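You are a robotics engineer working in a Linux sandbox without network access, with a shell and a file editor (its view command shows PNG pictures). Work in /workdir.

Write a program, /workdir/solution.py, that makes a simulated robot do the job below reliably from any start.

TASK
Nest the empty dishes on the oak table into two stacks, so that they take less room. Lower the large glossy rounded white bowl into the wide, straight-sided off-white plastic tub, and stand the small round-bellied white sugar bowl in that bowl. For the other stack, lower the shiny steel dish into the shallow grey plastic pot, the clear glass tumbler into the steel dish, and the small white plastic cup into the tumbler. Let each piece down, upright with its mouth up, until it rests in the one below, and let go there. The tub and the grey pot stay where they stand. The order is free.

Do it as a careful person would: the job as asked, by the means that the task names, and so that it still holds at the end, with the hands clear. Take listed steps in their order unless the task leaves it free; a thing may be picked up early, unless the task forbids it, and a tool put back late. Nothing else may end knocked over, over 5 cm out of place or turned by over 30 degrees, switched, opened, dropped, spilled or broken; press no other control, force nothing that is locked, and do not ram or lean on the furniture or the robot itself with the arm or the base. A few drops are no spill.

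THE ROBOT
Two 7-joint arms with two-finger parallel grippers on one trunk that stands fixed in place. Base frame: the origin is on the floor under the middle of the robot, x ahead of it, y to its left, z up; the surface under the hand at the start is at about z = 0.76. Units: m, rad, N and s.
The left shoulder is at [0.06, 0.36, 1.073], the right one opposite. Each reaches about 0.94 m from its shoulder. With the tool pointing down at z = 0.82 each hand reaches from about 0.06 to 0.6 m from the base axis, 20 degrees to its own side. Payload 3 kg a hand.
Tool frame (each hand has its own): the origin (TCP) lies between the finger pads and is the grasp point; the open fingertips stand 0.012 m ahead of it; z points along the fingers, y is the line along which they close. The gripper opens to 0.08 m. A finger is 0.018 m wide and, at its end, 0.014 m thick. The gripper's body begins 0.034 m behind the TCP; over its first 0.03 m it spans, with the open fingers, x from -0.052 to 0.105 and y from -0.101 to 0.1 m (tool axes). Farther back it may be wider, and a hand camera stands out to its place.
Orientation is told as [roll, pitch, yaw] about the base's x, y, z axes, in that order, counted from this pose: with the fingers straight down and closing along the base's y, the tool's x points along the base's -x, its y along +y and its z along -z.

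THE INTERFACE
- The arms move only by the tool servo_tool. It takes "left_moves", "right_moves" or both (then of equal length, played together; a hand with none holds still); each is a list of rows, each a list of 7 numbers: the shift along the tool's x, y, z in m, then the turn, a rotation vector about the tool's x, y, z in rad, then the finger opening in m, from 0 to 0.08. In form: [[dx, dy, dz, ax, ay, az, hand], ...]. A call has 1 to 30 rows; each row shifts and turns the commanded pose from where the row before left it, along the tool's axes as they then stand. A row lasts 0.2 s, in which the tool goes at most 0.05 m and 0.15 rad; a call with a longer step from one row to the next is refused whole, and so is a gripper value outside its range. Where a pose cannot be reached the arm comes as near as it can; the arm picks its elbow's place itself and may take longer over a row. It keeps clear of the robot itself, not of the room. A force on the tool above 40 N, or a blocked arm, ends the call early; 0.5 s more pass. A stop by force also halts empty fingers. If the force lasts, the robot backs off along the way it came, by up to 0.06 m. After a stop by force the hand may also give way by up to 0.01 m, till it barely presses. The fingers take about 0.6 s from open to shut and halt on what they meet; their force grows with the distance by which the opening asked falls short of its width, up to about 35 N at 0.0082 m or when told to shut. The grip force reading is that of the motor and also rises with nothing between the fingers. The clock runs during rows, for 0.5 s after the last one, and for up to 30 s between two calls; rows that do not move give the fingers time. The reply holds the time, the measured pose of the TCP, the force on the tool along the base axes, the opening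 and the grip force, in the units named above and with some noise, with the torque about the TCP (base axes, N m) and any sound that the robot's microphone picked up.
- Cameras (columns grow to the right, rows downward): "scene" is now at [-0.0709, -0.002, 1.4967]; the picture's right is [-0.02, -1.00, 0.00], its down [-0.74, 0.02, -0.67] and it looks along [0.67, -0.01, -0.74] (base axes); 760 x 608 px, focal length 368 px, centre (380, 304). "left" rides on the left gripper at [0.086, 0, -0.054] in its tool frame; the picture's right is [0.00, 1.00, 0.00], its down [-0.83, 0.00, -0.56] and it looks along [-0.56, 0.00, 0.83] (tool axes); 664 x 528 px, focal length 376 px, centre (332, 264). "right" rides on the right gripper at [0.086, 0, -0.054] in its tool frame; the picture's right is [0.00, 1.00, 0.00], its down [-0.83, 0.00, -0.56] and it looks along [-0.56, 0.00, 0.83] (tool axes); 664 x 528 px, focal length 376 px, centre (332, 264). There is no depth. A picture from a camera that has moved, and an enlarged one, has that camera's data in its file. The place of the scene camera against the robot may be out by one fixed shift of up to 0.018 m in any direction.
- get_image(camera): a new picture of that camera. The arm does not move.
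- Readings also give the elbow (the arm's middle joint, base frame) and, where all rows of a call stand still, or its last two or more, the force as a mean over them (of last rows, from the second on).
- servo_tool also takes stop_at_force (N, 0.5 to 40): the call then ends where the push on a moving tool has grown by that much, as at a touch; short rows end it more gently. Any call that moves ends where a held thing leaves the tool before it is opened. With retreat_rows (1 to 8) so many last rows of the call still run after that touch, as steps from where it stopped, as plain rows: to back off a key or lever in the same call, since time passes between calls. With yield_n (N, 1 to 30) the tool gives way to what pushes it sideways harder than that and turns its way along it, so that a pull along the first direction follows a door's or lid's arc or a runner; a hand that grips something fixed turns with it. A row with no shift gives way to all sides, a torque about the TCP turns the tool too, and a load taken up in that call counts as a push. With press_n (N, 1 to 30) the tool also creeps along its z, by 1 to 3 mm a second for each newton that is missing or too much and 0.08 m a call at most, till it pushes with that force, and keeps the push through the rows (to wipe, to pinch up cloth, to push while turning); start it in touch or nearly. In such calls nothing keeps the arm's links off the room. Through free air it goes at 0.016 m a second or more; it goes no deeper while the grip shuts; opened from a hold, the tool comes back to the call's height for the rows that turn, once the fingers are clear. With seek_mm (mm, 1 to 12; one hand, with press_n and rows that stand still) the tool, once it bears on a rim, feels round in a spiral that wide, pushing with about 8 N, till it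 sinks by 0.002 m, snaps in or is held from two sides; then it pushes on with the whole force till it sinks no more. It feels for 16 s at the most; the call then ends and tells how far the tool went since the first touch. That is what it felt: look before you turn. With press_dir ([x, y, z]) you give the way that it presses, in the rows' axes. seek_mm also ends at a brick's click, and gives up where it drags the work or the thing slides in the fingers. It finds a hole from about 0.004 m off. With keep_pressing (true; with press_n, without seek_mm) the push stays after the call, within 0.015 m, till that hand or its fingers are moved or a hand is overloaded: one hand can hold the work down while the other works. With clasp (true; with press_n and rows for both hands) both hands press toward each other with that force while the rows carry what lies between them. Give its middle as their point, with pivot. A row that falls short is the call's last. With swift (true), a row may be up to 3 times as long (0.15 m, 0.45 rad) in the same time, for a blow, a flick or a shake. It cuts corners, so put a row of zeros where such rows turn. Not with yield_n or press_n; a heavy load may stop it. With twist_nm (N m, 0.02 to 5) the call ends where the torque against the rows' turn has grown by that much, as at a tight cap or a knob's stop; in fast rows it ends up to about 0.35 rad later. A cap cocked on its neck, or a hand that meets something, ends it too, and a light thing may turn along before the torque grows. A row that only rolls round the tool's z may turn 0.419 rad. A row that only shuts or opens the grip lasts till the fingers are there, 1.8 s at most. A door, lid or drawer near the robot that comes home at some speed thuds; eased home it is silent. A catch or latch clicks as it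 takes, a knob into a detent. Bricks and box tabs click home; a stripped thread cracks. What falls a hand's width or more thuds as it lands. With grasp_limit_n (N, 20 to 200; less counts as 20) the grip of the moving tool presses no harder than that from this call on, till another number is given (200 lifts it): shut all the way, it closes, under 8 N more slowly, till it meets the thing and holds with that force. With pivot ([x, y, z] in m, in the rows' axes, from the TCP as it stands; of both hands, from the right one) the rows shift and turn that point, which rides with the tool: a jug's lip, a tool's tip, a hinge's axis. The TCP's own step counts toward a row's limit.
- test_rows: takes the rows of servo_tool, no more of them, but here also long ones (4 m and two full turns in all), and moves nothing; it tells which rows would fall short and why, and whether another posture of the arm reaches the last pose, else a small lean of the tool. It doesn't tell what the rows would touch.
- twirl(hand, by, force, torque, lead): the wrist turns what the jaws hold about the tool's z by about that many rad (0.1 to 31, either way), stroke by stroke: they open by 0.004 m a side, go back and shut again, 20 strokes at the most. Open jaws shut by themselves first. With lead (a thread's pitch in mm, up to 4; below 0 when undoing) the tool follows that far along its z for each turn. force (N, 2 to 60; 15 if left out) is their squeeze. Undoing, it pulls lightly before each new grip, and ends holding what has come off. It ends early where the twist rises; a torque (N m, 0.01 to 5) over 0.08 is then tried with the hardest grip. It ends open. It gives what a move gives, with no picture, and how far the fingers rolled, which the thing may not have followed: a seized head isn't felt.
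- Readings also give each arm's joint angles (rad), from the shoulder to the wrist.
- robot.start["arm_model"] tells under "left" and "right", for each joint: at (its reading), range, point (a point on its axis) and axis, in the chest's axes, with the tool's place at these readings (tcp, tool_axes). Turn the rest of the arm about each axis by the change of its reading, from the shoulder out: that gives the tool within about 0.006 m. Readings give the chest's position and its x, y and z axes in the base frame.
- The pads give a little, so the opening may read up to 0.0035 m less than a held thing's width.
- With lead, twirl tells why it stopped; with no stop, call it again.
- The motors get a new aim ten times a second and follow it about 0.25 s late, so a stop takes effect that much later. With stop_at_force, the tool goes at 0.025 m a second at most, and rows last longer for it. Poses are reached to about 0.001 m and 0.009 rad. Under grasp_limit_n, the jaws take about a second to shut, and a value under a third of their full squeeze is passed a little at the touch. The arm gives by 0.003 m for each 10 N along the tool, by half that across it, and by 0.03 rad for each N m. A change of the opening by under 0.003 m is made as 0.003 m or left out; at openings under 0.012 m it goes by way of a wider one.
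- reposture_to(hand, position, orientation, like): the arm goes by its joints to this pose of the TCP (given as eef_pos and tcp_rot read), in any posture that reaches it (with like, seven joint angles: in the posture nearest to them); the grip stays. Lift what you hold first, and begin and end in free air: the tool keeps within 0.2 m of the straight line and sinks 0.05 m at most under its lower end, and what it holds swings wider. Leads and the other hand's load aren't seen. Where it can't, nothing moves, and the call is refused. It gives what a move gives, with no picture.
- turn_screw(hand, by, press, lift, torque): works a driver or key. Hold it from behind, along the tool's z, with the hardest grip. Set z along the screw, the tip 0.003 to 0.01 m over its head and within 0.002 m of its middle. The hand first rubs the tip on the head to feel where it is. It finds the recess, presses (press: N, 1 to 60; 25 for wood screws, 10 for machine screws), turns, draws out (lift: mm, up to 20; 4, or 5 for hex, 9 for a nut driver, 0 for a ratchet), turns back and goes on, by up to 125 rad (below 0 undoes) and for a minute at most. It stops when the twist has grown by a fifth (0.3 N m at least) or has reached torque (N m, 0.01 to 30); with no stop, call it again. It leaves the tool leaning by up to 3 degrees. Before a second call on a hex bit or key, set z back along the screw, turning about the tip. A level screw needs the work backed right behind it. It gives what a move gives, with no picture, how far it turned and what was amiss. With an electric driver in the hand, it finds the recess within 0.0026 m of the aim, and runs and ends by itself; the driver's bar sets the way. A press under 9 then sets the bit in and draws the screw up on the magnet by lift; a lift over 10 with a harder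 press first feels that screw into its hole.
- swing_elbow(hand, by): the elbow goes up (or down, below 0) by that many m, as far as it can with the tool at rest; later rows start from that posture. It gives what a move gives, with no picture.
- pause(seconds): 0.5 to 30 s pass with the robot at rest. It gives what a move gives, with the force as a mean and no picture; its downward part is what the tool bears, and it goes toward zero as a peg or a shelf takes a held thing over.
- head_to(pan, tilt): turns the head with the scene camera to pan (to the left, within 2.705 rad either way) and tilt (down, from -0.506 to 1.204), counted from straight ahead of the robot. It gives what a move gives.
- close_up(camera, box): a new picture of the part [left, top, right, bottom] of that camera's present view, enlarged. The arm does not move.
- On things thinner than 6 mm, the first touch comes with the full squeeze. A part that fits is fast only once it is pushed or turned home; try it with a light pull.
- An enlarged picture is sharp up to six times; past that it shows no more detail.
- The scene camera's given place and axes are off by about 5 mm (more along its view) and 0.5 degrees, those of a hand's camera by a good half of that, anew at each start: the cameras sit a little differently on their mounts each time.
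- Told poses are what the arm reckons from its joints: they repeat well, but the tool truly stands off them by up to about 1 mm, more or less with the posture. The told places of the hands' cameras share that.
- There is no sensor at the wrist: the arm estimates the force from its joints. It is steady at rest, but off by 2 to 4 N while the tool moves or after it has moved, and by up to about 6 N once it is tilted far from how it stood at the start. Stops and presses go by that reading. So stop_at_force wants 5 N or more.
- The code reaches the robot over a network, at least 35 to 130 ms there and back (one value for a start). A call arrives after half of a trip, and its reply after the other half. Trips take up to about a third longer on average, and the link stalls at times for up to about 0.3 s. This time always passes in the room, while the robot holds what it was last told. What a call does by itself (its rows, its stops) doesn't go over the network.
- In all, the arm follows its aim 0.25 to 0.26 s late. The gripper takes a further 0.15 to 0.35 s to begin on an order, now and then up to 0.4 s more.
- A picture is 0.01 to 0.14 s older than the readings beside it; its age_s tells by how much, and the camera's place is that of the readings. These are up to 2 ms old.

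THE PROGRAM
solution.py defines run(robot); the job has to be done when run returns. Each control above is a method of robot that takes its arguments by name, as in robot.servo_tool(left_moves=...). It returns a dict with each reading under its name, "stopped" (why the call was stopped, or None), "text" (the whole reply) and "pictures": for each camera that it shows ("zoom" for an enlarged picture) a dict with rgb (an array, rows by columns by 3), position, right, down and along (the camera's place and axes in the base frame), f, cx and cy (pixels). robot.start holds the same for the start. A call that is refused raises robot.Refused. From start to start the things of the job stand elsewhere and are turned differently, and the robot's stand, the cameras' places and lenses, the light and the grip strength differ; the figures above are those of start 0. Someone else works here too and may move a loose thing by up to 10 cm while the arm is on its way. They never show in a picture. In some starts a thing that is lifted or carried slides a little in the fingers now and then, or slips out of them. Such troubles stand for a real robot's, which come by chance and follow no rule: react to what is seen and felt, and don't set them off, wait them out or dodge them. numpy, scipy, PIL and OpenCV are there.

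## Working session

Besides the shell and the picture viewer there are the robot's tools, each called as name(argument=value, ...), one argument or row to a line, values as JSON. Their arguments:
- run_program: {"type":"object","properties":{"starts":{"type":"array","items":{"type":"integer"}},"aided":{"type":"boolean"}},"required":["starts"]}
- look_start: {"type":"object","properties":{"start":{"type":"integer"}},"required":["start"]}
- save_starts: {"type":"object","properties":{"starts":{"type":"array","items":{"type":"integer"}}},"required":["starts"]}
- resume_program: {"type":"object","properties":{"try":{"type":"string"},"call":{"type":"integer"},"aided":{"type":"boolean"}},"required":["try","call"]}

Start 0 reads:
t: 0.0
left_eef_pos: [0.4358, 0.3119, 1.1217]
left_tcp_rot: [0.0, -0.002, -0.002]
left_force: [0.0, 0.0, 0.0]
left_moment: [0.0, 0.0, 0.0]
left_opening: 0.08
left_grasp_force: 0.1
left_joint angles: [0.061, -0.562, 0.056, 2.485, 0.031, 1.216, 0.098]
left_elbow: [-0.0391, 0.3612, 1.3839]
right_eef_pos: [0.555, -0.1159, 1.0671]
right_tcp_rot: [0.0, 0.0, 0.0]
right_force: [0.0, 0.0, 0.0]
right_moment: [0.0, 0.0, 0.0]
right_opening: 0.08
right_grasp_force: 0.0
right_joint angles: [0.387, 0.017, 0.072, 2.058, -0.002, 1.066, 0.459]
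right_elbow: [0.139, -0.3208, 1.3881]
chest position: [0.0001, -0.0, 1.073]
chest axes: [[1.0, -0.0002, 0.0], [0.0002, 1.0, 0.0], [0.0, 0.0, 1.0]]
head pan, tilt: [-0.023, 0.84]
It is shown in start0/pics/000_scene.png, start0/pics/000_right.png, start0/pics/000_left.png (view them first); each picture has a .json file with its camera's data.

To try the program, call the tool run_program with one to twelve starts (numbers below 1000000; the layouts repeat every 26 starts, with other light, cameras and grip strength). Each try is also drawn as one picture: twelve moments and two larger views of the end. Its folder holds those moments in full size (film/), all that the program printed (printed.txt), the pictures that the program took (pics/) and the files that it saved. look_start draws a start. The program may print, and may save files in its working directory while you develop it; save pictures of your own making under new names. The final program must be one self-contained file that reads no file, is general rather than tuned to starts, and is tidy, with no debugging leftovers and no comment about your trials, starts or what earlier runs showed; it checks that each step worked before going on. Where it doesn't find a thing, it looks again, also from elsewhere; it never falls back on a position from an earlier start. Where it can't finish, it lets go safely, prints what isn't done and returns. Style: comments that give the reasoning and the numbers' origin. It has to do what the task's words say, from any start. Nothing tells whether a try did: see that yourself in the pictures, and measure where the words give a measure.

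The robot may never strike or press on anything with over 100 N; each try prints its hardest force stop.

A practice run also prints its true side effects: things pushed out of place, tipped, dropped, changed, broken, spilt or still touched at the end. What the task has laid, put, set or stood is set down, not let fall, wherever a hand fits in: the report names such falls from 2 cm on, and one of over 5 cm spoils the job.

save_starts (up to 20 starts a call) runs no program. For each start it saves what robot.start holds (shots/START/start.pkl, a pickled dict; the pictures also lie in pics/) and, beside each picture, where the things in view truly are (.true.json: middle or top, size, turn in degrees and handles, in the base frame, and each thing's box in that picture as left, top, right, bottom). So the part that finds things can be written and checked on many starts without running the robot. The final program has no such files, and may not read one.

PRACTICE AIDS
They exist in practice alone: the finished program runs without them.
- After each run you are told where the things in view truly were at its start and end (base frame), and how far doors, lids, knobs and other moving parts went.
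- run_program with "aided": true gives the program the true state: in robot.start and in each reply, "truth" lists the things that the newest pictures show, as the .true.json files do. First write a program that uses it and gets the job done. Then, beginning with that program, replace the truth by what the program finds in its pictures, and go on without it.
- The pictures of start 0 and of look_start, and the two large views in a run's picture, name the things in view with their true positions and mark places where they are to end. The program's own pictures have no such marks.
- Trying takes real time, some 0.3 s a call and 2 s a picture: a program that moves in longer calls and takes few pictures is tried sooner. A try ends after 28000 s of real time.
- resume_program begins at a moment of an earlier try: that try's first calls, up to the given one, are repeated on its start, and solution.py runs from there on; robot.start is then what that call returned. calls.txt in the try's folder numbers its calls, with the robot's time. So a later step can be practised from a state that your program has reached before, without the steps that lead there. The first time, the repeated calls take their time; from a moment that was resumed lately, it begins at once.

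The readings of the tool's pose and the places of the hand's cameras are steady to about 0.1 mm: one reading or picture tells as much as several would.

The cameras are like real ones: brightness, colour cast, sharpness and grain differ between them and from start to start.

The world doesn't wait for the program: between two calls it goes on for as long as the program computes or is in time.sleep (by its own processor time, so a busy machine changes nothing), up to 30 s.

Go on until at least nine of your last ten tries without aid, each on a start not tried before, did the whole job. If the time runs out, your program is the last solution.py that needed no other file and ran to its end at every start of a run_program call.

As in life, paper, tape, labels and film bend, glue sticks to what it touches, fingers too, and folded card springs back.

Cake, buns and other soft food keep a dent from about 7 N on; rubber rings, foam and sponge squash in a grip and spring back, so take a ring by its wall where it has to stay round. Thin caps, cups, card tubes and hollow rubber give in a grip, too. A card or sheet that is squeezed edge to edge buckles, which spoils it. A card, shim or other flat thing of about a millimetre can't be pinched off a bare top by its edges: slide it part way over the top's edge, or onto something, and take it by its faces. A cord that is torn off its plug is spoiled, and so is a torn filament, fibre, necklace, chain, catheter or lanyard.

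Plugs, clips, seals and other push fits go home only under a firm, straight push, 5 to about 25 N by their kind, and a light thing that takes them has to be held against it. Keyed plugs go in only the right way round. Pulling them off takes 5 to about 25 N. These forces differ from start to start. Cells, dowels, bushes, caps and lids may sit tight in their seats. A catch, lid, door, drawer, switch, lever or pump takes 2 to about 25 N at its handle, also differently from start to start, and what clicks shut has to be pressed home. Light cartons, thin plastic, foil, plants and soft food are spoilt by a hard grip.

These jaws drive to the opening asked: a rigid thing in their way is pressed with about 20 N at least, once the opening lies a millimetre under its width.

```bash
cd /workdir; ls -laR . | head -50; cat start0/pics/*.json; nproc; free -g; python3 -c "import cv2, scipy, numpy, sys; print(cv2.__version__, scipy.__version__, numpy.__version__, sys.version)"; pip list 2>/dev/null
```

```text
.:
total 16
drwxr-xr-x  4 agent agent 4096 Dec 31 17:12 .
drwxr-xr-x 22 root  root  4096 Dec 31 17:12 ..
drwxr-xr-x  2 agent agent 4096 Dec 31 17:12 pics
drwxr-xr-x  3 agent agent 4096 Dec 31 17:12 start0

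./pics:
total 8
drwxr-xr-x 2 agent agent 4096 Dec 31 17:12 .
drwxr-xr-x 4 agent agent 4096 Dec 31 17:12 ..

./start0:
total 12
drwxr-xr-x 3 agent agent 4096 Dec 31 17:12 .
drwxr-xr-x 4 agent agent 4096 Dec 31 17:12 ..
drwxr-xr-x 2 agent agent 4096 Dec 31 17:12 pics

./start0/pics:
total 1520
drwxr-xr-x 2 agent agent   4096 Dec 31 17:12 .
drwxr-xr-x 3 agent agent   4096 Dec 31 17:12 ..
-rw-r--r-- 1 agent agent    197 Jan  1  1970 000_left.json
-rw-r--r-- 1 agent agent 474080 Jan  1  1970 000_left.png
-rw-r--r-- 1 agent agent    194 Jan  1  1970 000_right.json
-rw-r--r-- 1 agent agent 425534 Jan  1  1970 000_right.png
-rw-r--r-- 1 agent agent    200 Jan  1  1970 000_scene.json
-rw-r--r-- 1 agent agent 632413 Jan  1  1970 000_scene.png
{"position": [0.3491, 0.3119, 1.1766], "right": [0.0015, 1.0, -0.0021], "down": [0.8267, -0.0001, 0.5627], "along": [0.5627, -0.0026, -0.8267], "f": 376.1, "cx": 332.0, "cy": 264.0, "age_s": 0.049}{"position": [0.4688, -0.115, 1.1207], "right": [0.0009, 1.0, -0.0018], "down": [0.827, 0.0003, 0.5622], "along": [0.5622, -0.0019, -0.827], "f": 376.1, "cx": 332.0, "cy": 264.0, "age_s": 0.028}{"position": [-0.0709, -0.002, 1.4967], "right": [-0.0222, -0.9998, 0.0], "down": [-0.7441, 0.0165, -0.6679], "along": [0.6677, -0.0148, -0.7443], "f": 368.4, "cx": 380.0, "cy": 304.0, "age_s": 0.026}2
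               total        used        free      shared  buff/cache   available
Mem:               3           0           3           0           0           3
Swap:              0           0           0
4.12.0 1.16.1 2.3.5 3.13.15 (main, Aug  5 2026, 12:25:43) [GCC 15.3.0]
```

View /workdir/start0/pics/000_scene.png

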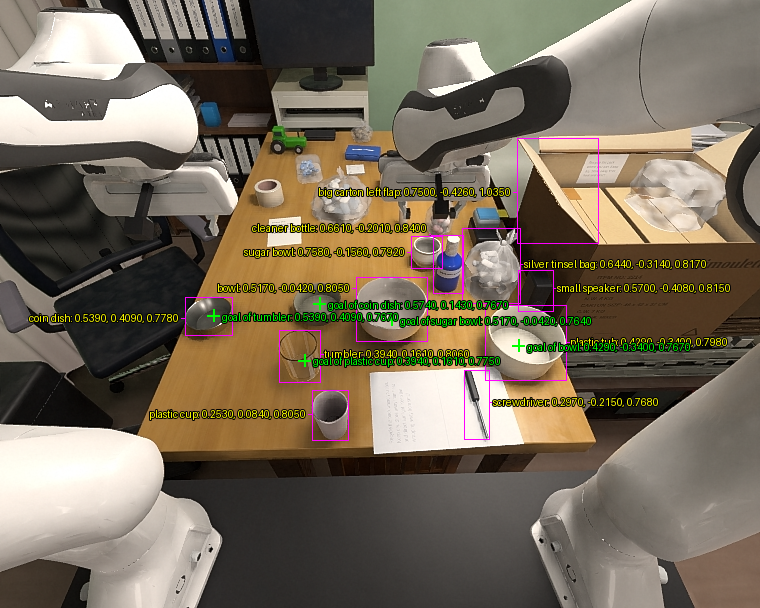

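View /workdir/start0/pics/000_right.png

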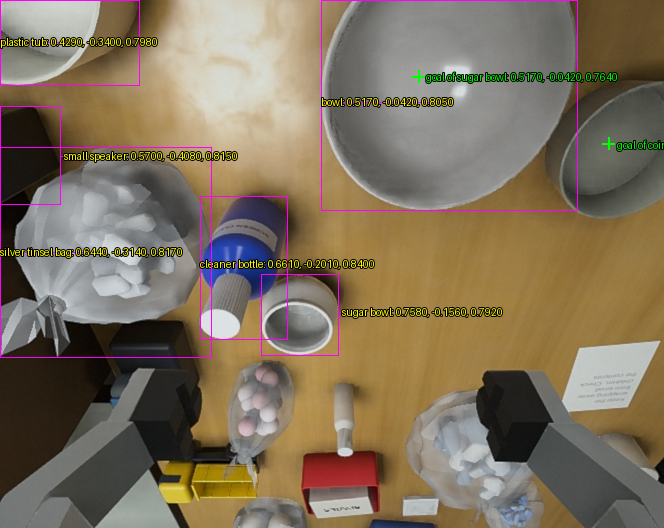

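View /workdir/start0/pics/000_left.png

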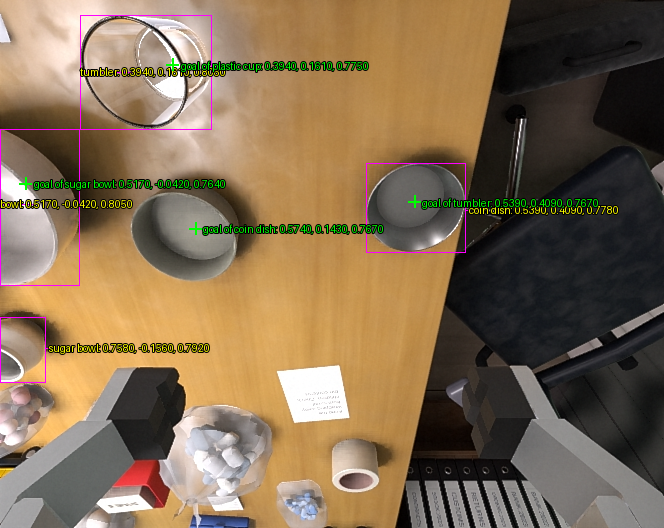

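save_starts(
  starts=[0,1,2,3,4,5,6,7,8,9,10,11,12,13,14,15,16,17,18,19],
)

```text
shots/0: start.pkl, pics/000_scene.true.json, pics/000_right.true.json, pics/000_left.true.json
shots/1: start.pkl, pics/000_scene.true.json, pics/000_right.true.json, pics/000_left.true.json
shots/2: start.pkl, pics/000_scene.true.json, pics/000_right.true.json, pics/000_left.true.json
shots/3: start.pkl, pics/000_scene.true.json, pics/000_right.true.json, pics/000_left.true.json
shots/4: start.pkl, pics/000_scene.true.json, pics/000_right.true.json, pics/000_left.true.json
shots/5: start.pkl, pics/000_scene.true.json, pics/000_right.true.json, pics/000_left.true.json
shots/6: start.pkl, pics/000_scene.true.json, pics/000_right.true.json, pics/000_left.true.json
shots/7: start.pkl, pics/000_scene.true.json, pics/000_right.true.json, pics/000_left.true.json
shots/8: start.pkl, pics/000_scene.true.json, pics/000_right.true.json, pics/000_left.true.json
shots/9: start.pkl, pics/000_scene.true.json, pics/000_right.true.json, pics/000_left.true.json
shots/10: start.pkl, pics/000_scene.true.json, pics/000_right.true.json, pics/000_left.true.json
shots/11: start.pkl, pics/000_scene.true.json, pics/000_right.true.json, pics/000_left.true.json
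shots/12: start.pkl, pics/000_scene.true.json, pics/000_right.true.json, pics/000_left.true.json
shots/13: start.pkl, pics/000_scene.true.json, pics/000_right.true.json, pics/000_left.true.json
shots/14: start.pkl, pics/000_scene.true.json, pics/000_right.true.json, pics/000_left.true.json
shots/15: start.pkl, pics/000_scene.true.json, pics/000_right.true.json, pics/000_left.true.json
shots/16: start.pkl, pics/000_scene.true.json, pics/000_right.true.json, pics/000_left.true.json
shots/17: start.pkl, pics/000_scene.true.json, pics/000_right.true.json, pics/000_left.true.json
shots/18: start.pkl, pics/000_scene.true.json, pics/000_right.true.json, pics/000_left.true.json
shots/19: start.pkl, pics/000_scene.true.json, pics/000_right.true.json, pics/000_left.true.json
```

save_starts(
  starts=[20,21,22,23,24,25,26,27,28,29,30,31,32,33,34,35,36,37,38,39],
)

```text
shots/20: start.pkl, pics/000_scene.true.json, pics/000_right.true.json, pics/000_left.true.json
shots/21: start.pkl, pics/000_scene.true.json, pics/000_right.true.json, pics/000_left.true.json
shots/22: start.pkl, pics/000_scene.true.json, pics/000_right.true.json, pics/000_left.true.json
shots/23: start.pkl, pics/000_scene.true.json, pics/000_right.true.json, pics/000_left.true.json
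shots/24: start.pkl, pics/000_scene.true.json, pics/000_right.true.json, pics/000_left.true.json
shots/25: start.pkl, pics/000_scene.true.json, pics/000_right.true.json, pics/000_left.true.json
shots/26: start.pkl, pics/000_scene.true.json, pics/000_right.true.json, pics/000_left.true.json
shots/27: start.pkl, pics/000_scene.true.json, pics/000_right.true.json, pics/000_left.true.json
shots/28: start.pkl, pics/000_scene.true.json, pics/000_right.true.json, pics/000_left.true.json
shots/29: start.pkl, pics/000_scene.true.json, pics/000_right.true.json, pics/000_left.true.json
shots/30: start.pkl, pics/000_scene.true.json, pics/000_right.true.json, pics/000_left.true.json
shots/31: start.pkl, pics/000_scene.true.json, pics/000_right.true.json, pics/000_left.true.json
shots/32: start.pkl, pics/000_scene.true.json, pics/000_right.true.json, pics/000_left.true.json
shots/33: start.pkl, pics/000_scene.true.json, pics/000_right.true.json, pics/000_left.true.json
shots/34: start.pkl, pics/000_scene.true.json, pics/000_right.true.json, pics/000_left.true.json
shots/35: start.pkl, pics/000_scene.true.json, pics/000_right.true.json, pics/000_left.true.json
shots/36: start.pkl, pics/000_scene.true.json, pics/000_right.true.json, pics/000_left.true.json
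shots/37: start.pkl, pics/000_scene.true.json, pics/000_right.true.json, pics/000_left.true.json
shots/38: start.pkl, pics/000_scene.true.json, pics/000_right.true.json, pics/000_left.true.json
shots/39: start.pkl, pics/000_scene.true.json, pics/000_right.true.json, pics/000_left.true.json
```

```bash
cd /workdir; ls -la shots/0 shots/0/pics; cat shots/0/pics/000_scene.true.json; python3 -c "
import pickle
d=pickle.load(open('shots/0/start.pkl','rb'))
for k,v in d.items():
    if k=='pictures':
        for c,p in v.items(): print(c,{a:(b if a!='rgb' else b.shape) for a,b in p.items()})
    else: print(k,repr(v))
"
```

```text
shots/0:
total 3428
drwxr-xr-x  3 agent agent    4096 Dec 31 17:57 .
drwxr-xr-x 42 agent agent    4096 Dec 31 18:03 ..
drwxr-xr-x  2 agent agent    4096 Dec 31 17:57 pics
-rw-r--r--  1 agent agent 3494462 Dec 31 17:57 start.pkl

shots/0/pics:
total 1552
drwxr-xr-x 2 agent agent   4096 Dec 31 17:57 .
drwxr-xr-x 3 agent agent   4096 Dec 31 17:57 ..
-rw-r--r-- 1 agent agent    197 Jan  1  1970 000_left.json
-rw-r--r-- 1 agent agent 485026 Jan  1  1970 000_left.png
-rw-r--r-- 1 agent agent   2259 Jan  1  1970 000_left.true.json
-rw-r--r-- 1 agent agent    194 Jan  1  1970 000_right.json
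-rw-r--r-- 1 agent agent 432656 Jan  1  1970 000_right.png
-rw-r--r-- 1 agent agent   2313 Jan  1  1970 000_right.true.json
-rw-r--r-- 1 agent agent    200 Jan  1  1970 000_scene.json
-rw-r--r-- 1 agent agent 631346 Jan  1  1970 000_scene.png
-rw-r--r-- 1 agent agent   2470 Jan  1  1970 000_scene.true.json
{"time_s": 0.0, "things": [{"name": "bowl", "centre": [0.517, -0.042, 0.805], "size": [0.168, 0.164, 0.09], "yaw": -5.0, "tilt": 0, "foot_top_z": [0.76, 0.85], "box": [356, 277, 427, 341]}, {"name": "white tub", "top": [0.429, -0.34, 0.763], "size": [0.1, 0.1], "yaw": -90.0}, {"name": "sugar bowl", "centre": [0.758, -0.156, 0.792], "size": [0.089, 0.089, 0.065], "yaw": 1.0, "tilt": 0, "foot_top_z": [0.76, 0.825], "box": [411, 236, 442, 268]}, {"name": "desk bowl", "top": [0.517, -0.042, 0.764], "size": [0.069, 0.069], "yaw": -5.0}, {"name": "coin dish", "centre": [0.539, 0.409, 0.778], "size": [0.11, 0.107, 0.036], "yaw": -64.0, "tilt": 0, "foot_top_z": [0.76, 0.796], "box": [185, 297, 232, 335]}, {"name": "shelf lid", "top": [0.574, 0.143, 0.764], "size": [0.079, 0.079], "yaw": -41.0}, {"name": "tumbler", "centre": [0.394, 0.161, 0.806], "size": [0.08, 0.078, 0.092], "yaw": 70.0, "tilt": 0, "foot_top_z": [0.76, 0.852], "box": [279, 330, 320, 382]}, {"name": "coin dish", "top": [0.539, 0.409, 0.762], "size": [0.06, 0.06], "yaw": -64.0}, {"name": "plastic cup", "centre": [0.253, 0.084, 0.805], "size": [0.068, 0.066, 0.09], "yaw": -14.0, "tilt": 0, "foot_top_z": [0.76, 0.85], "box": [312, 390, 348, 440]}, {"name": "shelf tumbler", "top": [0.394, 0.161, 0.772], "size": [0.049, 0.049], "yaw": 70.0}, {"name": "cleaner bottle", "centre": [0.661, -0.201, 0.84], "size": [0.068, 0.068, 0.16], "yaw": -80.0, "tilt": 0, "foot_top_z": [0.76, 0.92], "box": [433, 235, 463, 293]}, {"name":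 "silver tinsel bag", "centre": [0.644, -0.314, 0.817], "corners": [[0.713, -0.346, 0.821], [0.699, -0.257, 0.822], [0.58, -0.279, 0.82], [0.596, -0.364, 0.82]], "top_z": 0.91, "box": [462, 228, 520, 303]}, {"name": "big carton left flap", "centre": [0.75, -0.426, 1.035], "handles": [[0.75, -0.382, 1.072]], "moves": "turns", "axis": [-1.0, 0.0, 0.0], "pivot": [0.75, -0.481, 0.992], "now": 140.8, "shut_open": [0.0, 260.0], "box": [517, 138, 598, 243]}, {"name": "plastic tub", "centre": [0.429, -0.34, 0.798], "size": [0.166, 0.162, 0.075], "yaw": -90.0, "tilt": 0, "foot_top_z": [0.76, 0.836], "box": [485, 305, 566, 380]}, {"name": "small speaker", "centre": [0.57, -0.408, 0.815], "size": [0.044, 0.06, 0.11], "yaw": -90.0, "tilt": 0, "foot_top_z": [0.76, 0.87], "box": [518, 270, 553, 311]}, {"name": "screwdriver", "centre": [0.297, -0.215, 0.768], "size": [0.016, 0.155, 0.016], "yaw": -86.0, "tilt": 0, "foot_top_z": [0.76, 0.776], "box": [464, 370, 489, 439]}]}stopped None
text 't: 0.0\nleft_eef_pos: [0.4358, 0.3119, 1.1217]\nleft_tcp_rot: [0.0, -0.002, -0.002]\nleft_force: [0.0, 0.0, 0.0]\nleft_moment: [0.0, 0.0, 0.0]\nleft_opening: 0.08\nleft_grasp_force: 0.1\nleft_joint angles: [0.061, -0.562, 0.056, 2.485, 0.031, 1.216, 0.098]\nleft_elbow: [-0.0391, 0.3612, 1.3839]\nright_eef_pos: [0.555, -0.1159, 1.0671]\nright_tcp_rot: [0.0, 0.0, 0.0]\nright_force: [0.0, 0.0, 0.0]\nright_moment: [0.0, 0.0, 0.0]\nright_opening: 0.08\nright_grasp_force: 0.0\nright_joint angles: [0.387, 0.017, 0.072, 2.058, -0.002, 1.066, 0.459]\nright_elbow: [0.139, -0.3208, 1.3881]\nchest position: [0.0001, -0.0, 1.073]\nchest axes: [[1.0, -0.0002, 0.0], [0.0002, 1.0, 0.0], [0.0, 0.0, 1.0]]\nhead pan, tilt: [-0.023, 0.84]'
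t 0.0
left_eef_pos [0.4358, 0.3119, 1.1217]
left_tcp_rot [0.0, -0.002, -0.002]
left_force [0.0, 0.0, 0.0]
left_moment [0.0, 0.0, 0.0]
left_opening 0.08
left_grasp_force 0.1
left_joint angles [0.061, -0.562, 0.056, 2.485, 0.031, 1.216, 0.098]
left_elbow [-0.0391, 0.3612, 1.3839]
right_eef_pos [0.555, -0.1159, 1.0671]
right_tcp_rot [0.0, 0.0, 0.0]
right_force [0.0, 0.0, 0.0]
right_moment [0.0, 0.0, 0.0]
right_opening 0.08
right_grasp_force 0.0
right_joint angles [0.387, 0.017, 0.072, 2.058, -0.002, 1.066, 0.459]
right_elbow [0.139, -0.3208, 1.3881]
chest position [0.0001, -0.0, 1.073]
chest axes [[1.0, -0.0002, 0.0], [0.0002, 1.0, 0.0], [0.0, 0.0, 1.0]]
head pan, tilt [-0.023, 0.84]
scene {'position': array([-0.0709, -0.002 ,  1.4967]), 'right': array([-0.0222, -0.9998,  0.    ]), 'down': array([-0.7441,  0.0165, -0.6679]), 'along': array([ 0.6677, -0.0148, -0.7443]), 'f': 368.4, 'cx': 380.0, 'cy': 304.0, 'age_s': 0.026, 'rgb': (608, 760, 3)}
right {'position': array([ 0.4688, -0.115 ,  1.1207]), 'right': array([ 9.0e-04,  1.0e+00, -1.8e-03]), 'down': array([8.270e-01, 3.000e-04, 5.622e-01]), 'along': array([ 0.5622, -0.0019, -0.827 ]), 'f': 376.1, 'cx': 332.0, 'cy': 264.0, 'age_s': 0.028, 'rgb': (528, 664, 3)}
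left {'position': array([0.3491, 0.3119, 1.1766]), 'right': array([ 0.0015,  1.    , -0.0021]), 'down': array([ 8.267e-01, -1.000e-04,  5.627e-01]), 'along': array([ 0.5627, -0.0026, -0.8267]), 'f': 376.1, 'cx': 332.0, 'cy': 264.0, 'age_s': 0.049, 'rgb': (528, 664, 3)}
arm_model {'left': {'at': [0.06178, -0.562, 0.05585, 2.48622, 0.03176, 1.21597, 0.09721], 'range': [[-2.86234, 2.86234], [-1.72788, 1.72788], [-2.86234, 2.86234], [0.10472, 3.03687], [-2.86234, 2.86234], [-0.57596, 3.12414], [-3.64774, 2.07694]], 'point': [[0.06, 0.36, 0.0], [0.06, 0.36, 0.0], [-0.1081, 0.3704, 0.2674], [-0.0388, 0.3615, 0.3113], [0.3479, 0.3208, 0.2556], [0.3479, 0.3208, 0.2556], [0.4355, 0.3122, 0.1487]], 'axis': [[0.0, 0.0, -1.0], [0.0617, 0.9981, 0.0], [0.5319, -0.0329, -0.8462], [0.1088, 0.9936, 0.0298], [-0.9335, 0.0918, 0.3465], [0.0978, 0.9952, -0.0001], [-0.001, 0.0002, 1.0]], 'slides': [False, False, False, False, False, False, False], 'tcp': [0.4356, 0.3122, 0.0487], 'tool_axes': [[-1.0, 0.0007, -0.001], [0.0007, 1.0, -0.0002], [0.001, -0.0002, -1.0]]}, 'right': {'at': [0.38729, 0.01745, 0.07156, 2.05792, -0.00157, 1.06605, 0.45955], 'range': [[-2.86234, 2.86234], [-1.72788, 1.72788], [-2.86234, 2.86234], [0.10472, 3.03687], [-2.86234, 2.86234], [-0.57596, 3.12414], [-3.64774, 2.07694]], 'point': [[0.06, -0.36, 0.0], [0.06, -0.36, 0.0], [0.0651, -0.3579, 0.316], [0.139, -0.3214, 0.3145], [0.4761, -0.1547, 0.2011], [0.4761, -0.1547, 0.2011], [0.555, -0.1157, 0.0941]], 'axis': [[0.0, 0.0, 1.0], [-0.3777, 0.9259, 0.0], [0.0161, 0.0066, 0.9999], [-0.4429, 0.8966, 0.0012], [0.7846, 0.3883, -0.4834], [-0.4436, 0.8962, -0.0002], [0.0003, -0.0001, -1.0]], 'slides': [False, False, False, False, False, False, False], 'tcp': [0.555, -0.1157, -0.0059], 'tool_axes': [[-1.0, 0.0, -0.0003], [0.0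, 1.0, -0.0001], [0.0003, -0.0001, -1.0]]}}
```

```bash
cd /workdir; cat > tools_truth.py <<'E'
import json,glob,numpy as np,pickle
NAMES=['plastic tub','bowl','sugar bowl','shelf lid','coin dish','tumbler','plastic cup']
def things(s):
    out={}
    for c in ['scene','left','right']:
        for t in json.load(open(f'shots/{s}/pics/000_{c}.true.json'))['things']:
            out.setdefault((t['name'],'top' in t),t)
    return out
if __name__=='__main__':
    import collections
    cnt=collections.Counter()
    for s in range(40):
        T=things(s)
        d=pickle.load(open(f'shots/{s}/start.pkl','rb'))
        print('==',s,d['left_eef_pos'],d['left_tcp_rot'],d['right_eef_pos'],d['right_tcp_rot'],d['chest position'],d['head pan, tilt'],d['pictures']['scene']['position'],d['pictures']['scene']['f'],d['pictures']['left']['f'])
        for (n,top),t in T.items():
            cnt[n,top]+=1
            if s<4: print('   ',t)
    print(cnt)
E
python3 tools_truth.py
```

```text
== 0 [0.4358, 0.3119, 1.1217] [0.0, -0.002, -0.002] [0.555, -0.1159, 1.0671] [0.0, 0.0, 0.0] [0.0001, -0.0, 1.073] [-0.023, 0.84] [-0.0709 -0.002   1.4967] 368.4 376.1
    {'name': 'bowl', 'centre': [0.517, -0.042, 0.805], 'size': [0.168, 0.164, 0.09], 'yaw': -5.0, 'tilt': 0, 'foot_top_z': [0.76, 0.85], 'box': [356, 277, 427, 341]}
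    {'name': 'white tub', 'top': [0.429, -0.34, 0.763], 'size': [0.1, 0.1], 'yaw': -90.0}
    {'name': 'sugar bowl', 'centre': [0.758, -0.156, 0.792], 'size': [0.089, 0.089, 0.065], 'yaw': 1.0, 'tilt': 0, 'foot_top_z': [0.76, 0.825], 'box': [411, 236, 442, 268]}
    {'name': 'desk bowl', 'top': [0.517, -0.042, 0.764], 'size': [0.069, 0.069], 'yaw': -5.0}
    {'name': 'coin dish', 'centre': [0.539, 0.409, 0.778], 'size': [0.11, 0.107, 0.036], 'yaw': -64.0, 'tilt': 0, 'foot_top_z': [0.76, 0.796], 'box': [185, 297, 232, 335]}
    {'name': 'shelf lid', 'top': [0.574, 0.143, 0.764], 'size': [0.079, 0.079], 'yaw': -41.0}
    {'name': 'tumbler', 'centre': [0.394, 0.161, 0.806], 'size': [0.08, 0.078, 0.092], 'yaw': 70.0, 'tilt': 0, 'foot_top_z': [0.76, 0.852], 'box': [279, 330, 320, 382]}
    {'name': 'coin dish', 'top': [0.539, 0.409, 0.762], 'size': [0.06, 0.06], 'yaw': -64.0}
    {'name': 'plastic cup', 'centre': [0.253, 0.084, 0.805], 'size': [0.068, 0.066, 0.09], 'yaw': -14.0, 'tilt': 0, 'foot_top_z': [0.76, 0.85], 'box': [312, 390, 348, 440]}
    {'name': 'shelf tumbler', 'top': [0.394, 0.161, 0.772], 'size': [0.049, 0.049], 'yaw': 70.0}
    {'name': 'cleaner bottle', 'centre': [0.661, -0.201, 0.84], 'size': [0.068, 0.068, 0.16], 'yaw': -80.0, 'tilt': 0, 'foot_top_z': [0.76, 0.92], 'box': [433, 235, 463, 293]}
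    {'name': 'silver tinsel bag', 'centre': [0.644, -0.314, 0.817], 'corners': [[0.713, -0.346, 0.821], [0.699, -0.257, 0.822], [0.58, -0.279, 0.82], [0.596, -0.364, 0.82]], 'top_z': 0.91, 'box': [462, 228, 520, 303]}
    {'name': 'big carton left flap', 'centre': [0.75, -0.426, 1.035], 'handles': [[0.75, -0.382, 1.072]], 'moves': 'turns', 'axis': [-1.0, 0.0, 0.0], 'pivot': [0.75, -0.481, 0.992], 'now': 140.8, 'shut_open': [0.0, 260.0], 'box': [517, 138, 598, 243]}
    {'name': 'plastic tub', 'centre': [0.429, -0.34, 0.798], 'size': [0.166, 0.162, 0.075], 'yaw': -90.0, 'tilt': 0, 'foot_top_z': [0.76, 0.836], 'box': [485, 305, 566, 380]}
    {'name': 'small speaker', 'centre': [0.57, -0.408, 0.815], 'size': [0.044, 0.06, 0.11], 'yaw': -90.0, 'tilt': 0, 'foot_top_z': [0.76, 0.87], 'box': [518, 270, 553, 311]}
    {'name': 'screwdriver', 'centre': [0.297, -0.215, 0.768], 'size': [0.016, 0.155, 0.016], 'yaw': -86.0, 'tilt': 0, 'foot_top_z': [0.76, 0.776], 'box': [464, 370, 489, 439]}
== 1 [0.5929, 0.354, 1.1162] [-0.002, 0.0, 0.002] [0.5272, -0.192, 1.1035] [0.0, -0.002, 0.002] [0.0002, -0.0001, 1.0727] [-0.072, 0.808] [-0.0691 -0.0067  1.4997] 354.6 376.1
    {'name': 'bowl', 'centre': [0.619, -0.163, 0.805], 'size': [0.168, 0.164, 0.09], 'yaw': -91.0, 'tilt': 0, 'foot_top_z': [0.76, 0.85], 'box': [388, 262, 452, 317]}
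    {'name': 'white tub', 'top': [0.479, -0.44, 0.763], 'size': [0.1, 0.1], 'yaw': -90.0}
    {'name': 'sugar bowl', 'centre': [0.81, 0.062, 0.792], 'size': [0.089, 0.089, 0.065], 'yaw': -124.0, 'tilt': 0, 'foot_top_z': [0.76, 0.825], 'box': [323, 243, 352, 272]}
    {'name': 'desk bowl', 'top': [0.619, -0.163, 0.764], 'size': [0.069, 0.069], 'yaw': -91.0}
    {'name': 'coin dish', 'centre': [0.681, 0.264, 0.778], 'size': [0.11, 0.107, 0.036], 'yaw': 105.0, 'tilt': 0, 'foot_top_z': [0.76, 0.796], 'box': [246, 277, 286, 309]}
    {'name': 'shelf lid', 'top': [0.657, 0.031, 0.764], 'size': [0.079, 0.079], 'yaw': -179.0}
    {'name': 'tumbler', 'centre': [0.44, 0.136, 0.806], 'size': [0.08, 0.078, 0.092], 'yaw': 72.0, 'tilt': 0, 'foot_top_z': [0.76, 0.852], 'box': [283, 329, 322, 377]}
    {'name': 'coin dish', 'top': [0.681, 0.264, 0.762], 'size': [0.06, 0.06], 'yaw': 105.0}
    {'name': 'plastic cup', 'centre': [0.291, 0.164, 0.805], 'size': [0.068, 0.066, 0.09], 'yaw': 21.0, 'tilt': 0, 'foot_top_z': [0.76, 0.85], 'box': [263, 388, 302, 436]}
    {'name': 'cleaner bottle', 'centre': [0.711, -0.301, 0.84], 'size': [0.068, 0.068, 0.16], 'yaw': -80.0, 'tilt': 0, 'foot_top_z': [0.76, 0.92], 'box': [448, 235, 475, 288]}
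    {'name': 'screwdriver', 'centre': [0.348, -0.315, 0.768], 'size': [0.016, 0.155, 0.016], 'yaw': -86.0, 'tilt': 0, 'foot_top_z': [0.76, 0.776], 'box': [485, 355, 515, 416]}
    {'name': 'paper sheet', 'centre': [0.343, -0.241, 0.76], 'corners': [[0.44, -0.385, 0.76], [0.427, -0.089, 0.764], [0.247, -0.096, 0.76], [0.26, -0.393, 0.76]], 'top_z': 0.766, 'own_corners': [[0.26, -0.393, 0.76], [0.44, -0.385, 0.76], [0.427, -0.089, 0.764], [0.247, -0.096, 0.76]], 'lies_open': 1.0, 'box': [399, 352, 547, 435]}
    {'name': 'silver tinsel bag', 'centre': [0.694, -0.414, 0.817], 'corners': [[0.763, -0.445, 0.821], [0.749, -0.357, 0.822], [0.63, -0.379, 0.82], [0.646, -0.464, 0.82]], 'top_z': 0.91, 'box': [473, 226, 528, 296]}
    {'name': 'plastic tub', 'centre': [0.479, -0.44, 0.798], 'size': [0.166, 0.162, 0.075], 'yaw': -90.0, 'tilt': 0, 'foot_top_z': [0.76, 0.836], 'box': [501, 295, 576, 363]}
    {'name': 'plastic pot', 'centre': [0.657, 0.031, 0.78], 'size': [0.12, 0.117, 0.04], 'yaw': -179.0, 'tilt': 0, 'foot_top_z': [0.76, 0.8], 'box': [327, 276, 369, 314]}
    {'name': 'big carton left flap', 'centre': [0.8, -0.526, 1.035], 'handles': [[0.8, -0.482, 1.072]], 'moves': 'turns', 'axis': [-1.0, 0.0, 0.0], 'pivot': [0.8, -0.581, 0.992], 'now': 140.8, 'shut_open': [0.0, 260.0], 'box': [525, 152, 600, 235]}
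== 2 [0.4834, 0.4368, 1.153] [0.0, 0.0, 0.0] [0.4073, -0.0549, 1.083] [0.0, 0.0, 0.0] [-0.0001, 0.0002, 1.0729] [-0.126, 0.942] [-0.0789 -0.0108  1.4874] 337.8 376.1
    {'name': 'bowl', 'centre': [0.618, 0.125, 0.805], 'size': [0.168, 0.164, 0.09], 'yaw': -95.0, 'tilt': 0, 'foot_top_z': [0.76, 0.85], 'box': [264, 215, 327, 270]}
    {'name': 'white tub', 'top': [0.529, -0.29, 0.763], 'size': [0.1, 0.1], 'yaw': -90.0}
    {'name': 'sugar bowl', 'centre': [0.87, 0.009, 0.792], 'size': [0.089, 0.089, 0.065], 'yaw': 162.0, 'tilt': 0, 'foot_top_z': [0.76, 0.825]}
    {'name': 'desk bowl', 'top': [0.618, 0.125, 0.764], 'size': [0.069, 0.069], 'yaw': -95.0}
    {'name': 'coin dish', 'centre': [0.767, 0.328, 0.778], 'size': [0.11, 0.107, 0.036], 'yaw': 69.0, 'tilt': 0, 'foot_top_z': [0.76, 0.796], 'box': [214, 210, 251, 240]}
    {'name': 'shelf lid', 'top': [0.605, 0.312, 0.764], 'size': [0.079, 0.079], 'yaw': 110.0}
    {'name': 'tumbler', 'centre': [0.405, 0.223, 0.806], 'size': [0.08, 0.078, 0.092], 'yaw': -52.0, 'tilt': 0, 'foot_top_z': [0.76, 0.852], 'box': [234, 289, 277, 336]}
    {'name': 'coin dish', 'top': [0.767, 0.328, 0.762], 'size': [0.06, 0.06], 'yaw': 69.0}
    {'name': 'plastic cup', 'centre': [0.461, 0.104, 0.805], 'size': [0.068, 0.066, 0.09], 'yaw': 166.0, 'tilt': 0, 'foot_top_z': [0.76, 0.85], 'box': [290, 269, 320, 309]}
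    {'name': 'shelf tumbler', 'top': [0.405, 0.223, 0.772], 'size': [0.049, 0.049], 'yaw': -52.0}
    {'name': 'paper sheet', 'centre': [0.393, -0.091, 0.76], 'corners': [[0.49, -0.235, 0.76], [0.477, 0.061, 0.764], [0.297, 0.054, 0.76], [0.31, -0.243, 0.76]], 'top_z': 0.766, 'own_corners': [[0.31, -0.243, 0.76], [0.49, -0.235, 0.76], [0.477, 0.061, 0.764], [0.297, 0.054, 0.76]], 'lies_open': 1.0, 'box': [326, 280, 453, 354]}
    {'name': 'screwdriver', 'centre': [0.398, -0.165, 0.768], 'size': [0.016, 0.155, 0.016], 'yaw': -86.0, 'tilt': 0, 'foot_top_z': [0.76, 0.776], 'box': [406, 283, 425, 333]}
    {'name': 'plastic tub', 'centre': [0.529, -0.29, 0.798], 'size': [0.166, 0.162, 0.075], 'yaw': -90.0, 'tilt': 0, 'foot_top_z': [0.76, 0.836], 'box': [423, 226, 486, 287]}
    {'name': 'plastic pot', 'centre': [0.605, 0.312, 0.78], 'size': [0.12, 0.117, 0.04], 'yaw': 110.0, 'tilt': 0, 'foot_top_z': [0.76, 0.8], 'box': [208, 244, 256, 284]}
    {'name': 'cleaner bottle', 'centre': [0.761, -0.151, 0.84], 'size': [0.068, 0.068, 0.16], 'yaw': -80.0, 'tilt': 0, 'foot_top_z': [0.76, 0.92], 'box': [378, 196, 400, 224]}
== 3 [0.531, 0.4227, 1.0781] [0.0, 0.0, 0.0] [0.4806, -0.0659, 1.1524] [0.0, 0.0, 0.0] [-0.0, 0.0, 1.073] [-0.058, 0.84] [-0.071  -0.0054  1.4968] 353.1 376.1
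    {'name': 'bowl', 'centre': [0.496, -0.05, 0.805], 'size': [0.168, 0.164, 0.09], 'yaw': 161.0, 'tilt': 0, 'foot_top_z': [0.76, 0.85], 'box': [346, 278, 416, 341]}
    {'name': 'white tub', 'top': [0.429, -0.29, 0.763], 'size': [0.1, 0.1], 'yaw': -90.0}
    {'name': 'sugar bowl', 'centre': [0.707, 0.187, 0.792], 'size': [0.089, 0.089, 0.065], 'yaw': -116.0, 'tilt': 0, 'foot_top_z': [0.76, 0.825], 'box': [279, 247, 311, 279]}
    {'name': 'desk bowl', 'top': [0.496, -0.05, 0.764], 'size': [0.069, 0.069], 'yaw': 161.0}
    {'name': 'coin dish', 'centre': [0.716, 0.473, 0.778], 'size': [0.11, 0.107, 0.036], 'yaw': 100.0, 'tilt': 0, 'foot_top_z': [0.76, 0.796], 'box': [175, 252, 215, 284]}
    {'name': 'shelf lid', 'top': [0.509, 0.152, 0.764], 'size': [0.079, 0.079], 'yaw': -176.0}
    {'name': 'tumbler', 'centre': [0.538, 0.289, 0.806], 'size': [0.08, 0.078, 0.092], 'yaw': -112.0, 'tilt': 0, 'foot_top_z': [0.76, 0.852], 'box': [225, 283, 265, 328]}
    {'name': 'coin dish', 'top': [0.716, 0.473, 0.762], 'size': [0.06, 0.06], 'yaw': 100.0}
    {'name': 'plastic cup', 'centre': [0.271, 0.3, 0.805], 'size': [0.068, 0.066, 0.09], 'yaw': 22.0, 'tilt': 0, 'foot_top_z': [0.76, 0.85], 'box': [190, 379, 236, 426]}
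    {'name': 'shelf tumbler', 'top': [0.538, 0.289, 0.772], 'size': [0.049, 0.049], 'yaw': -112.0}
    {'name': 'cleaner bottle', 'centre': [0.661, -0.151, 0.84], 'size': [0.068, 0.068, 0.16], 'yaw': -80.0, 'tilt': 0, 'foot_top_z': [0.76, 0.92], 'box': [401, 232, 427, 288]}
    {'name': 'plastic pot', 'centre': [0.509, 0.152, 0.78], 'size': [0.12, 0.117, 0.04], 'yaw': -176.0, 'tilt': 0, 'foot_top_z': [0.76, 0.8], 'box': [276, 297, 325, 342]}
    {'name': 'silver tinsel bag', 'centre': [0.644, -0.264, 0.817], 'corners': [[0.713, -0.296, 0.821], [0.699, -0.207, 0.822], [0.58, -0.229, 0.82], [0.596, -0.314, 0.82]], 'top_z': 0.91, 'box': [428, 225, 482, 297]}
    {'name': 'screwdriver', 'centre': [0.297, -0.165, 0.768], 'size': [0.016, 0.155, 0.016], 'yaw': -86.0, 'tilt': 0, 'foot_top_z': [0.76, 0.776], 'box': [427, 361, 447, 426]}
    {'name': 'big carton left flap', 'centre': [0.75, -0.376, 1.035], 'handles': [[0.75, -0.332, 1.072]], 'moves': 'turns', 'axis': [-1.0, 0.0, 0.0], 'pivot': [0.75, -0.431, 0.992], 'now': 140.8, 'shut_open': [0.0, 260.0], 'box': [470, 125, 550, 238]}
    {'name': 'plastic tub', 'centre': [0.429, -0.29, 0.798], 'size': [0.166, 0.162, 0.075], 'yaw': -90.0, 'tilt': 0, 'foot_top_z': [0.76, 0.836], 'box': [448, 299, 522, 370]}
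== 4 [0.4939, 0.3778, 1.121] [0.002, 0.002, 0.0] [0.5757, -0.1163, 1.0789] [-0.002, -0.002, 0.0] [-0.0001, 0.0001, 1.0731] [0.079, 0.895] [-0.075   0.007   1.4915] 374.3 376.1
== 5 [0.4756, 0.3731, 1.1032] [0.0, 0.0, 0.0] [0.5304, -0.0954, 1.1717] [0.0, 0.0, 0.0] [-0.0002, 0.0001, 1.073] [0.159, 0.867] [-0.074   0.0144  1.494 ] 320.1 376.1
== 6 [0.4939, 0.4781, 1.1412] [0.0, 0.0, 0.0] [0.6257, -0.0813, 1.142] [0.0, 0.0, 0.0] [0.0, 0.0001, 1.0729] [0.119, 0.749] [-0.0659  0.0116  1.5054] 342.0 376.1
== 7 [0.4871, 0.3153, 1.168] [0.0, 0.001, 0.0] [0.5389, -0.156, 1.1614] [0.0, 0.0, 0.0] [0.0001, 0.0001, 1.0731] [0.108, 0.995] [-0.0827  0.0089  1.4831] 290.2 376.1
== 8 [0.5642, 0.2155, 1.147] [0.004, 0.0, 0.0] [0.6014, -0.191, 1.1295] [0.0, 0.0, 0.0] [0.0001, 0.0001, 1.0731] [-0.035, 0.764] [-0.0662 -0.0034  1.5039] 342.4 376.1
== 9 [0.5188, 0.2236, 1.0894] [0.0, 0.0, 0.0] [0.5406, -0.1287, 1.1322] [0.002, 0.0, -0.003] [-0.0001, 0.0002, 1.0731] [0.093, 0.853] [-0.0723  0.0086  1.4954] 336.0 376.1
== 10 [0.5478, 0.2227, 1.1314] [0.0, 0.0, -0.002] [0.4887, -0.299, 1.1359] [0.0, 0.0, 0.0] [-0.0001, -0.0001, 1.073] [-0.187, 0.784] [-0.069 -0.018  1.502] 351.3 376.1
== 11 [0.5072, 0.2179, 1.1177] [0.0, 0.0, 0.0] [0.5711, -0.2009, 1.1603] [0.0, 0.0, -0.002] [0.0001, -0.0001, 1.0729] [0.009, 0.895] [-7.4700e-02  9.0000e-04  1.4916e+00] 292.5 376.1
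== 12 [0.5296, 0.173, 1.065] [0.0, 0.0, 0.0] [0.6054, -0.3462, 1.0902] [0.0, 0.0, 0.0] [-0.0, -0.0001, 1.073] [-0.307, 0.906] [-0.0796 -0.0268  1.4906] 329.9 376.1
== 13 [0.5299, 0.403, 1.0939] [0.0, 0.0, 0.0] [0.4077, -0.0552, 1.0902] [0.0, -0.002, -0.004] [-0.0001, 0.0, 1.073] [-0.103, 0.92] [-0.0769 -0.009   1.4894] 308.1 376.1
== 14 [0.4921, 0.2078, 1.1123] [0.002, 0.002, -0.002] [0.4949, -0.1833, 1.0683] [0.0, 0.0, 0.0] [0.0001, -0.0001, 1.0731] [-0.108, 0.922] [-0.0772 -0.0093  1.4893] 369.4 376.1
== 15 [0.4165, 0.3537, 1.1634] [0.002, 0.002, 0.0] [0.4053, -0.0652, 1.0677] [0.0, 0.0, 0.0] [-0.0001, -0.0, 1.073] [0.077, 0.833] [-0.0707  0.0071  1.4973] 324.2 376.1
== 16 [0.4521, 0.2774, 1.1155] [0.003, 0.0, -0.002] [0.6026, -0.2339, 1.1464] [-0.002, 0.0, -0.002] [0.0, -0.0, 1.0731] [-0.138, 0.728] [-0.065  -0.0138  1.5075] 367.5 376.1
== 17 [0.4637, 0.3399, 1.0787] [-0.002, -0.002, 0.002] [0.5015, -0.1242, 1.1229] [0.0, 0.0, 0.0] [0.0, -0.0, 1.0729] [0.03, 0.78] [-0.0672  0.0029  1.5023] 361.3 376.1
== 18 [0.5538, 0.2977, 1.1709] [0.0, 0.0, 0.0] [0.5384, -0.1824, 1.1077] [-0.002, 0.0, -0.002] [0.0, 0.0001, 1.073] [-0.099, 0.813] [-0.0697 -0.0094  1.4991] 307.6 376.1
== 19 [0.5487, 0.2664, 1.1294] [0.0, 0.0, 0.0] [0.621, -0.224, 1.1656] [0.0, 0.0, 0.0] [0.0001, 0.0001, 1.073] [0.024, 0.977] [-0.0809  0.002   1.4845] 326.5 376.1
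== 20 [0.495, 0.2741, 1.1672] [-0.002, 0.0, 0.0] [0.507, -0.199, 1.0641] [0.0, 0.0, 0.0] [0.0001, -0.0, 1.073] [-0.07, 0.942] [-0.0784 -0.006   1.4874] 368.7 376.1
== 21 [0.507, 0.2329, 1.1505] [0.0, 0.0, 0.0] [0.5193, -0.118, 1.1708] [0.0, 0.0, 0.0] [-0.0002, 0.0002, 1.073] [0.01, 0.899] [-7.5000e-02  9.0000e-04  1.4913e+00] 353.6 376.1
== 22 [0.4344, 0.3324, 1.1604] [0.0, -0.002, -0.002] [0.4077, -0.0485, 1.1029] [0.0, 0.0, 0.0] [-0.0001, 0.0001, 1.0731] [0.148, 1.033] [-0.0863  0.0116  1.48  ] 289.8 376.1
== 23 [0.5951, 0.324, 1.1522] [0.0, 0.0, 0.0] [0.6188, -0.1879, 1.0708] [0.0, -0.002, 0.003] [-0.0001, -0.0001, 1.0732] [0.073, 0.853] [-0.0721  0.0067  1.4954] 289.2 376.1
== 24 [0.5535, 0.2103, 1.1067] [0.0, 0.0, 0.0] [0.6013, -0.2703, 1.1247] [0.0, 0.0, 0.0] [0.0, 0.0001, 1.0732] [-0.192, 0.857] [-0.0738 -0.0176  1.495 ] 320.2 376.1
== 25 [0.5044, 0.2593, 1.0735] [0.002, 0.002, 0.0] [0.5604, -0.1944, 1.1066] [0.0, 0.0, 0.0] [0.0001, 0.0001, 1.073] [-0.086, 0.86] [-0.0727 -0.0079  1.4948] 304.4 376.1
== 26 [0.5358, 0.3066, 1.124] [0.0, -0.002, 0.0] [0.649, -0.1873, 1.1455] [0.0, 0.0, 0.0] [-0.0001, 0.0001, 1.073] [0.091, 1.066] [-0.0884  0.007   1.4775] 298.6 376.1
== 27 [0.4981, 0.2332, 1.1225] [0.0, 0.0, -0.002] [0.5744, -0.1467, 1.077] [0.0, 0.0, 0.0] [-0.0001, -0.0, 1.0731] [0.056, 0.93] [-0.0774  0.0049  1.4885] 284.5 376.1
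== 28 [0.5392, 0.4281, 1.0838] [0.0, -0.002, 0.0] [0.5756, -0.106, 1.1067] [0.0, 0.0, 0.0] [-0.0001, 0.0001, 1.073] [-0.075, 0.817] [-0.0696 -0.007   1.4989] 379.4 376.1
== 29 [0.4625, 0.5083, 1.0667] [0.0, 0.0, 0.0] [0.4068, -0.0548, 1.0954] [0.0, 0.0, 0.0] [0.0, -0.0001, 1.073] [0.148, 0.785] [-0.0684  0.0143  1.5019] 317.1 376.1
== 30 [0.5135, 0.319, 1.1539] [0.0, 0.0, 0.0] [0.5618, -0.1536, 1.1231] [0.0, -0.002, 0.0] [-0.0, 0.0002, 1.0729] [0.0, 0.913] [-7.60e-02  1.00e-04  1.49e+00] 358.9 376.1
== 31 [0.403, 0.3749, 1.1141] [0.002, 0.0, 0.0] [0.6303, -0.1255, 1.1142] [0.0, 0.0, 0.0] [-0.0001, 0.0001, 1.073] [0.093, 0.764] [-0.0667  0.009   1.5038] 354.1 376.1
== 32 [0.4171, 0.3203, 1.1594] [0.0, 0.0, 0.0] [0.6379, -0.0674, 1.1309] [0.0, 0.0, 0.0] [-0.0, -0.0001, 1.073] [-0.019, 0.981] [-0.0812 -0.0016  1.4842] 306.0 376.1
== 33 [0.4898, 0.2631, 1.1331] [0.0, -0.002, 0.0] [0.6201, -0.234, 1.1724] [0.0, 0.0, 0.0] [0.0001, 0.0001, 1.073] [0.072, 0.705] [-0.0631  0.0073  1.5098] 312.2 376.1
== 34 [0.5624, 0.2868, 1.1681] [0.0, 0.0, 0.0] [0.5204, -0.2015, 1.1267] [0.0, 0.0, 0.0] [-0.0, 0.0001, 1.073] [-0.15, 0.731] [-0.0655 -0.015   1.5071] 383.8 376.1
== 35 [0.5801, 0.3026, 1.0678] [0.002, -0.002, -0.002] [0.6126, -0.1689, 1.1395] [0.0, 0.0, 0.0] [-0.0002, 0.0, 1.0731] [-0.113, 0.846] [-0.072  -0.0106  1.4961] 348.2 376.1
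== 36 [0.6506, 0.1271, 1.0828] [0.0, 0.0, 0.0] [0.6223, -0.3133, 1.0875] [0.0, 0.0, 0.0] [0.0002, -0.0, 1.0729] [-0.485, 1.068] [-0.0971 -0.0353  1.4774] 284.1 376.1
== 37 [0.6275, 0.2049, 1.1558] [0.0, 0.0, 0.0] [0.6301, -0.2822, 1.1596] [0.0, 0.0, 0.0] [-0.0, -0.0001, 1.073] [-0.086, 0.848] [-0.0718 -0.0079  1.4959] 302.6 376.1
== 38 [0.5751, 0.2392, 1.099] [0.0, 0.0, 0.0] [0.5932, -0.2954, 1.1325] [0.0, 0.0, 0.0] [0.0001, -0.0, 1.0729] [-0.105, 0.846] [-0.0718 -0.0097  1.4961] 337.7 376.1
== 39 [0.5797, 0.3155, 1.0638] [0.0, 0.0, 0.0] [0.546, -0.1416, 1.158] [0.0, 0.0, 0.0] [0.0, -0.0001, 1.0731] [0.023, 0.831] [-0.0703  0.0021  1.4976] 311.6 376.1
Counter({('bowl', False): 40, ('white tub', True): 40, ('sugar bowl', False): 40, ('desk bowl', True): 40, ('coin dish', False): 40, ('shelf lid', True): 40, ('tumbler', False): 40, ('coin dish', True): 40, ('plastic cup', False): 40, ('cleaner bottle', False): 39, ('silver tinsel bag', False): 35, ('plastic tub', False): 31, ('plastic pot', False): 31, ('screwdriver', False): 28, ('big carton left flap', False): 26, ('paper sheet', False): 21, ('shelf tumbler', True): 20, ('small speaker', False): 15, ('pompom bag', False): 1, ('ink pad holder', False): 1})
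```

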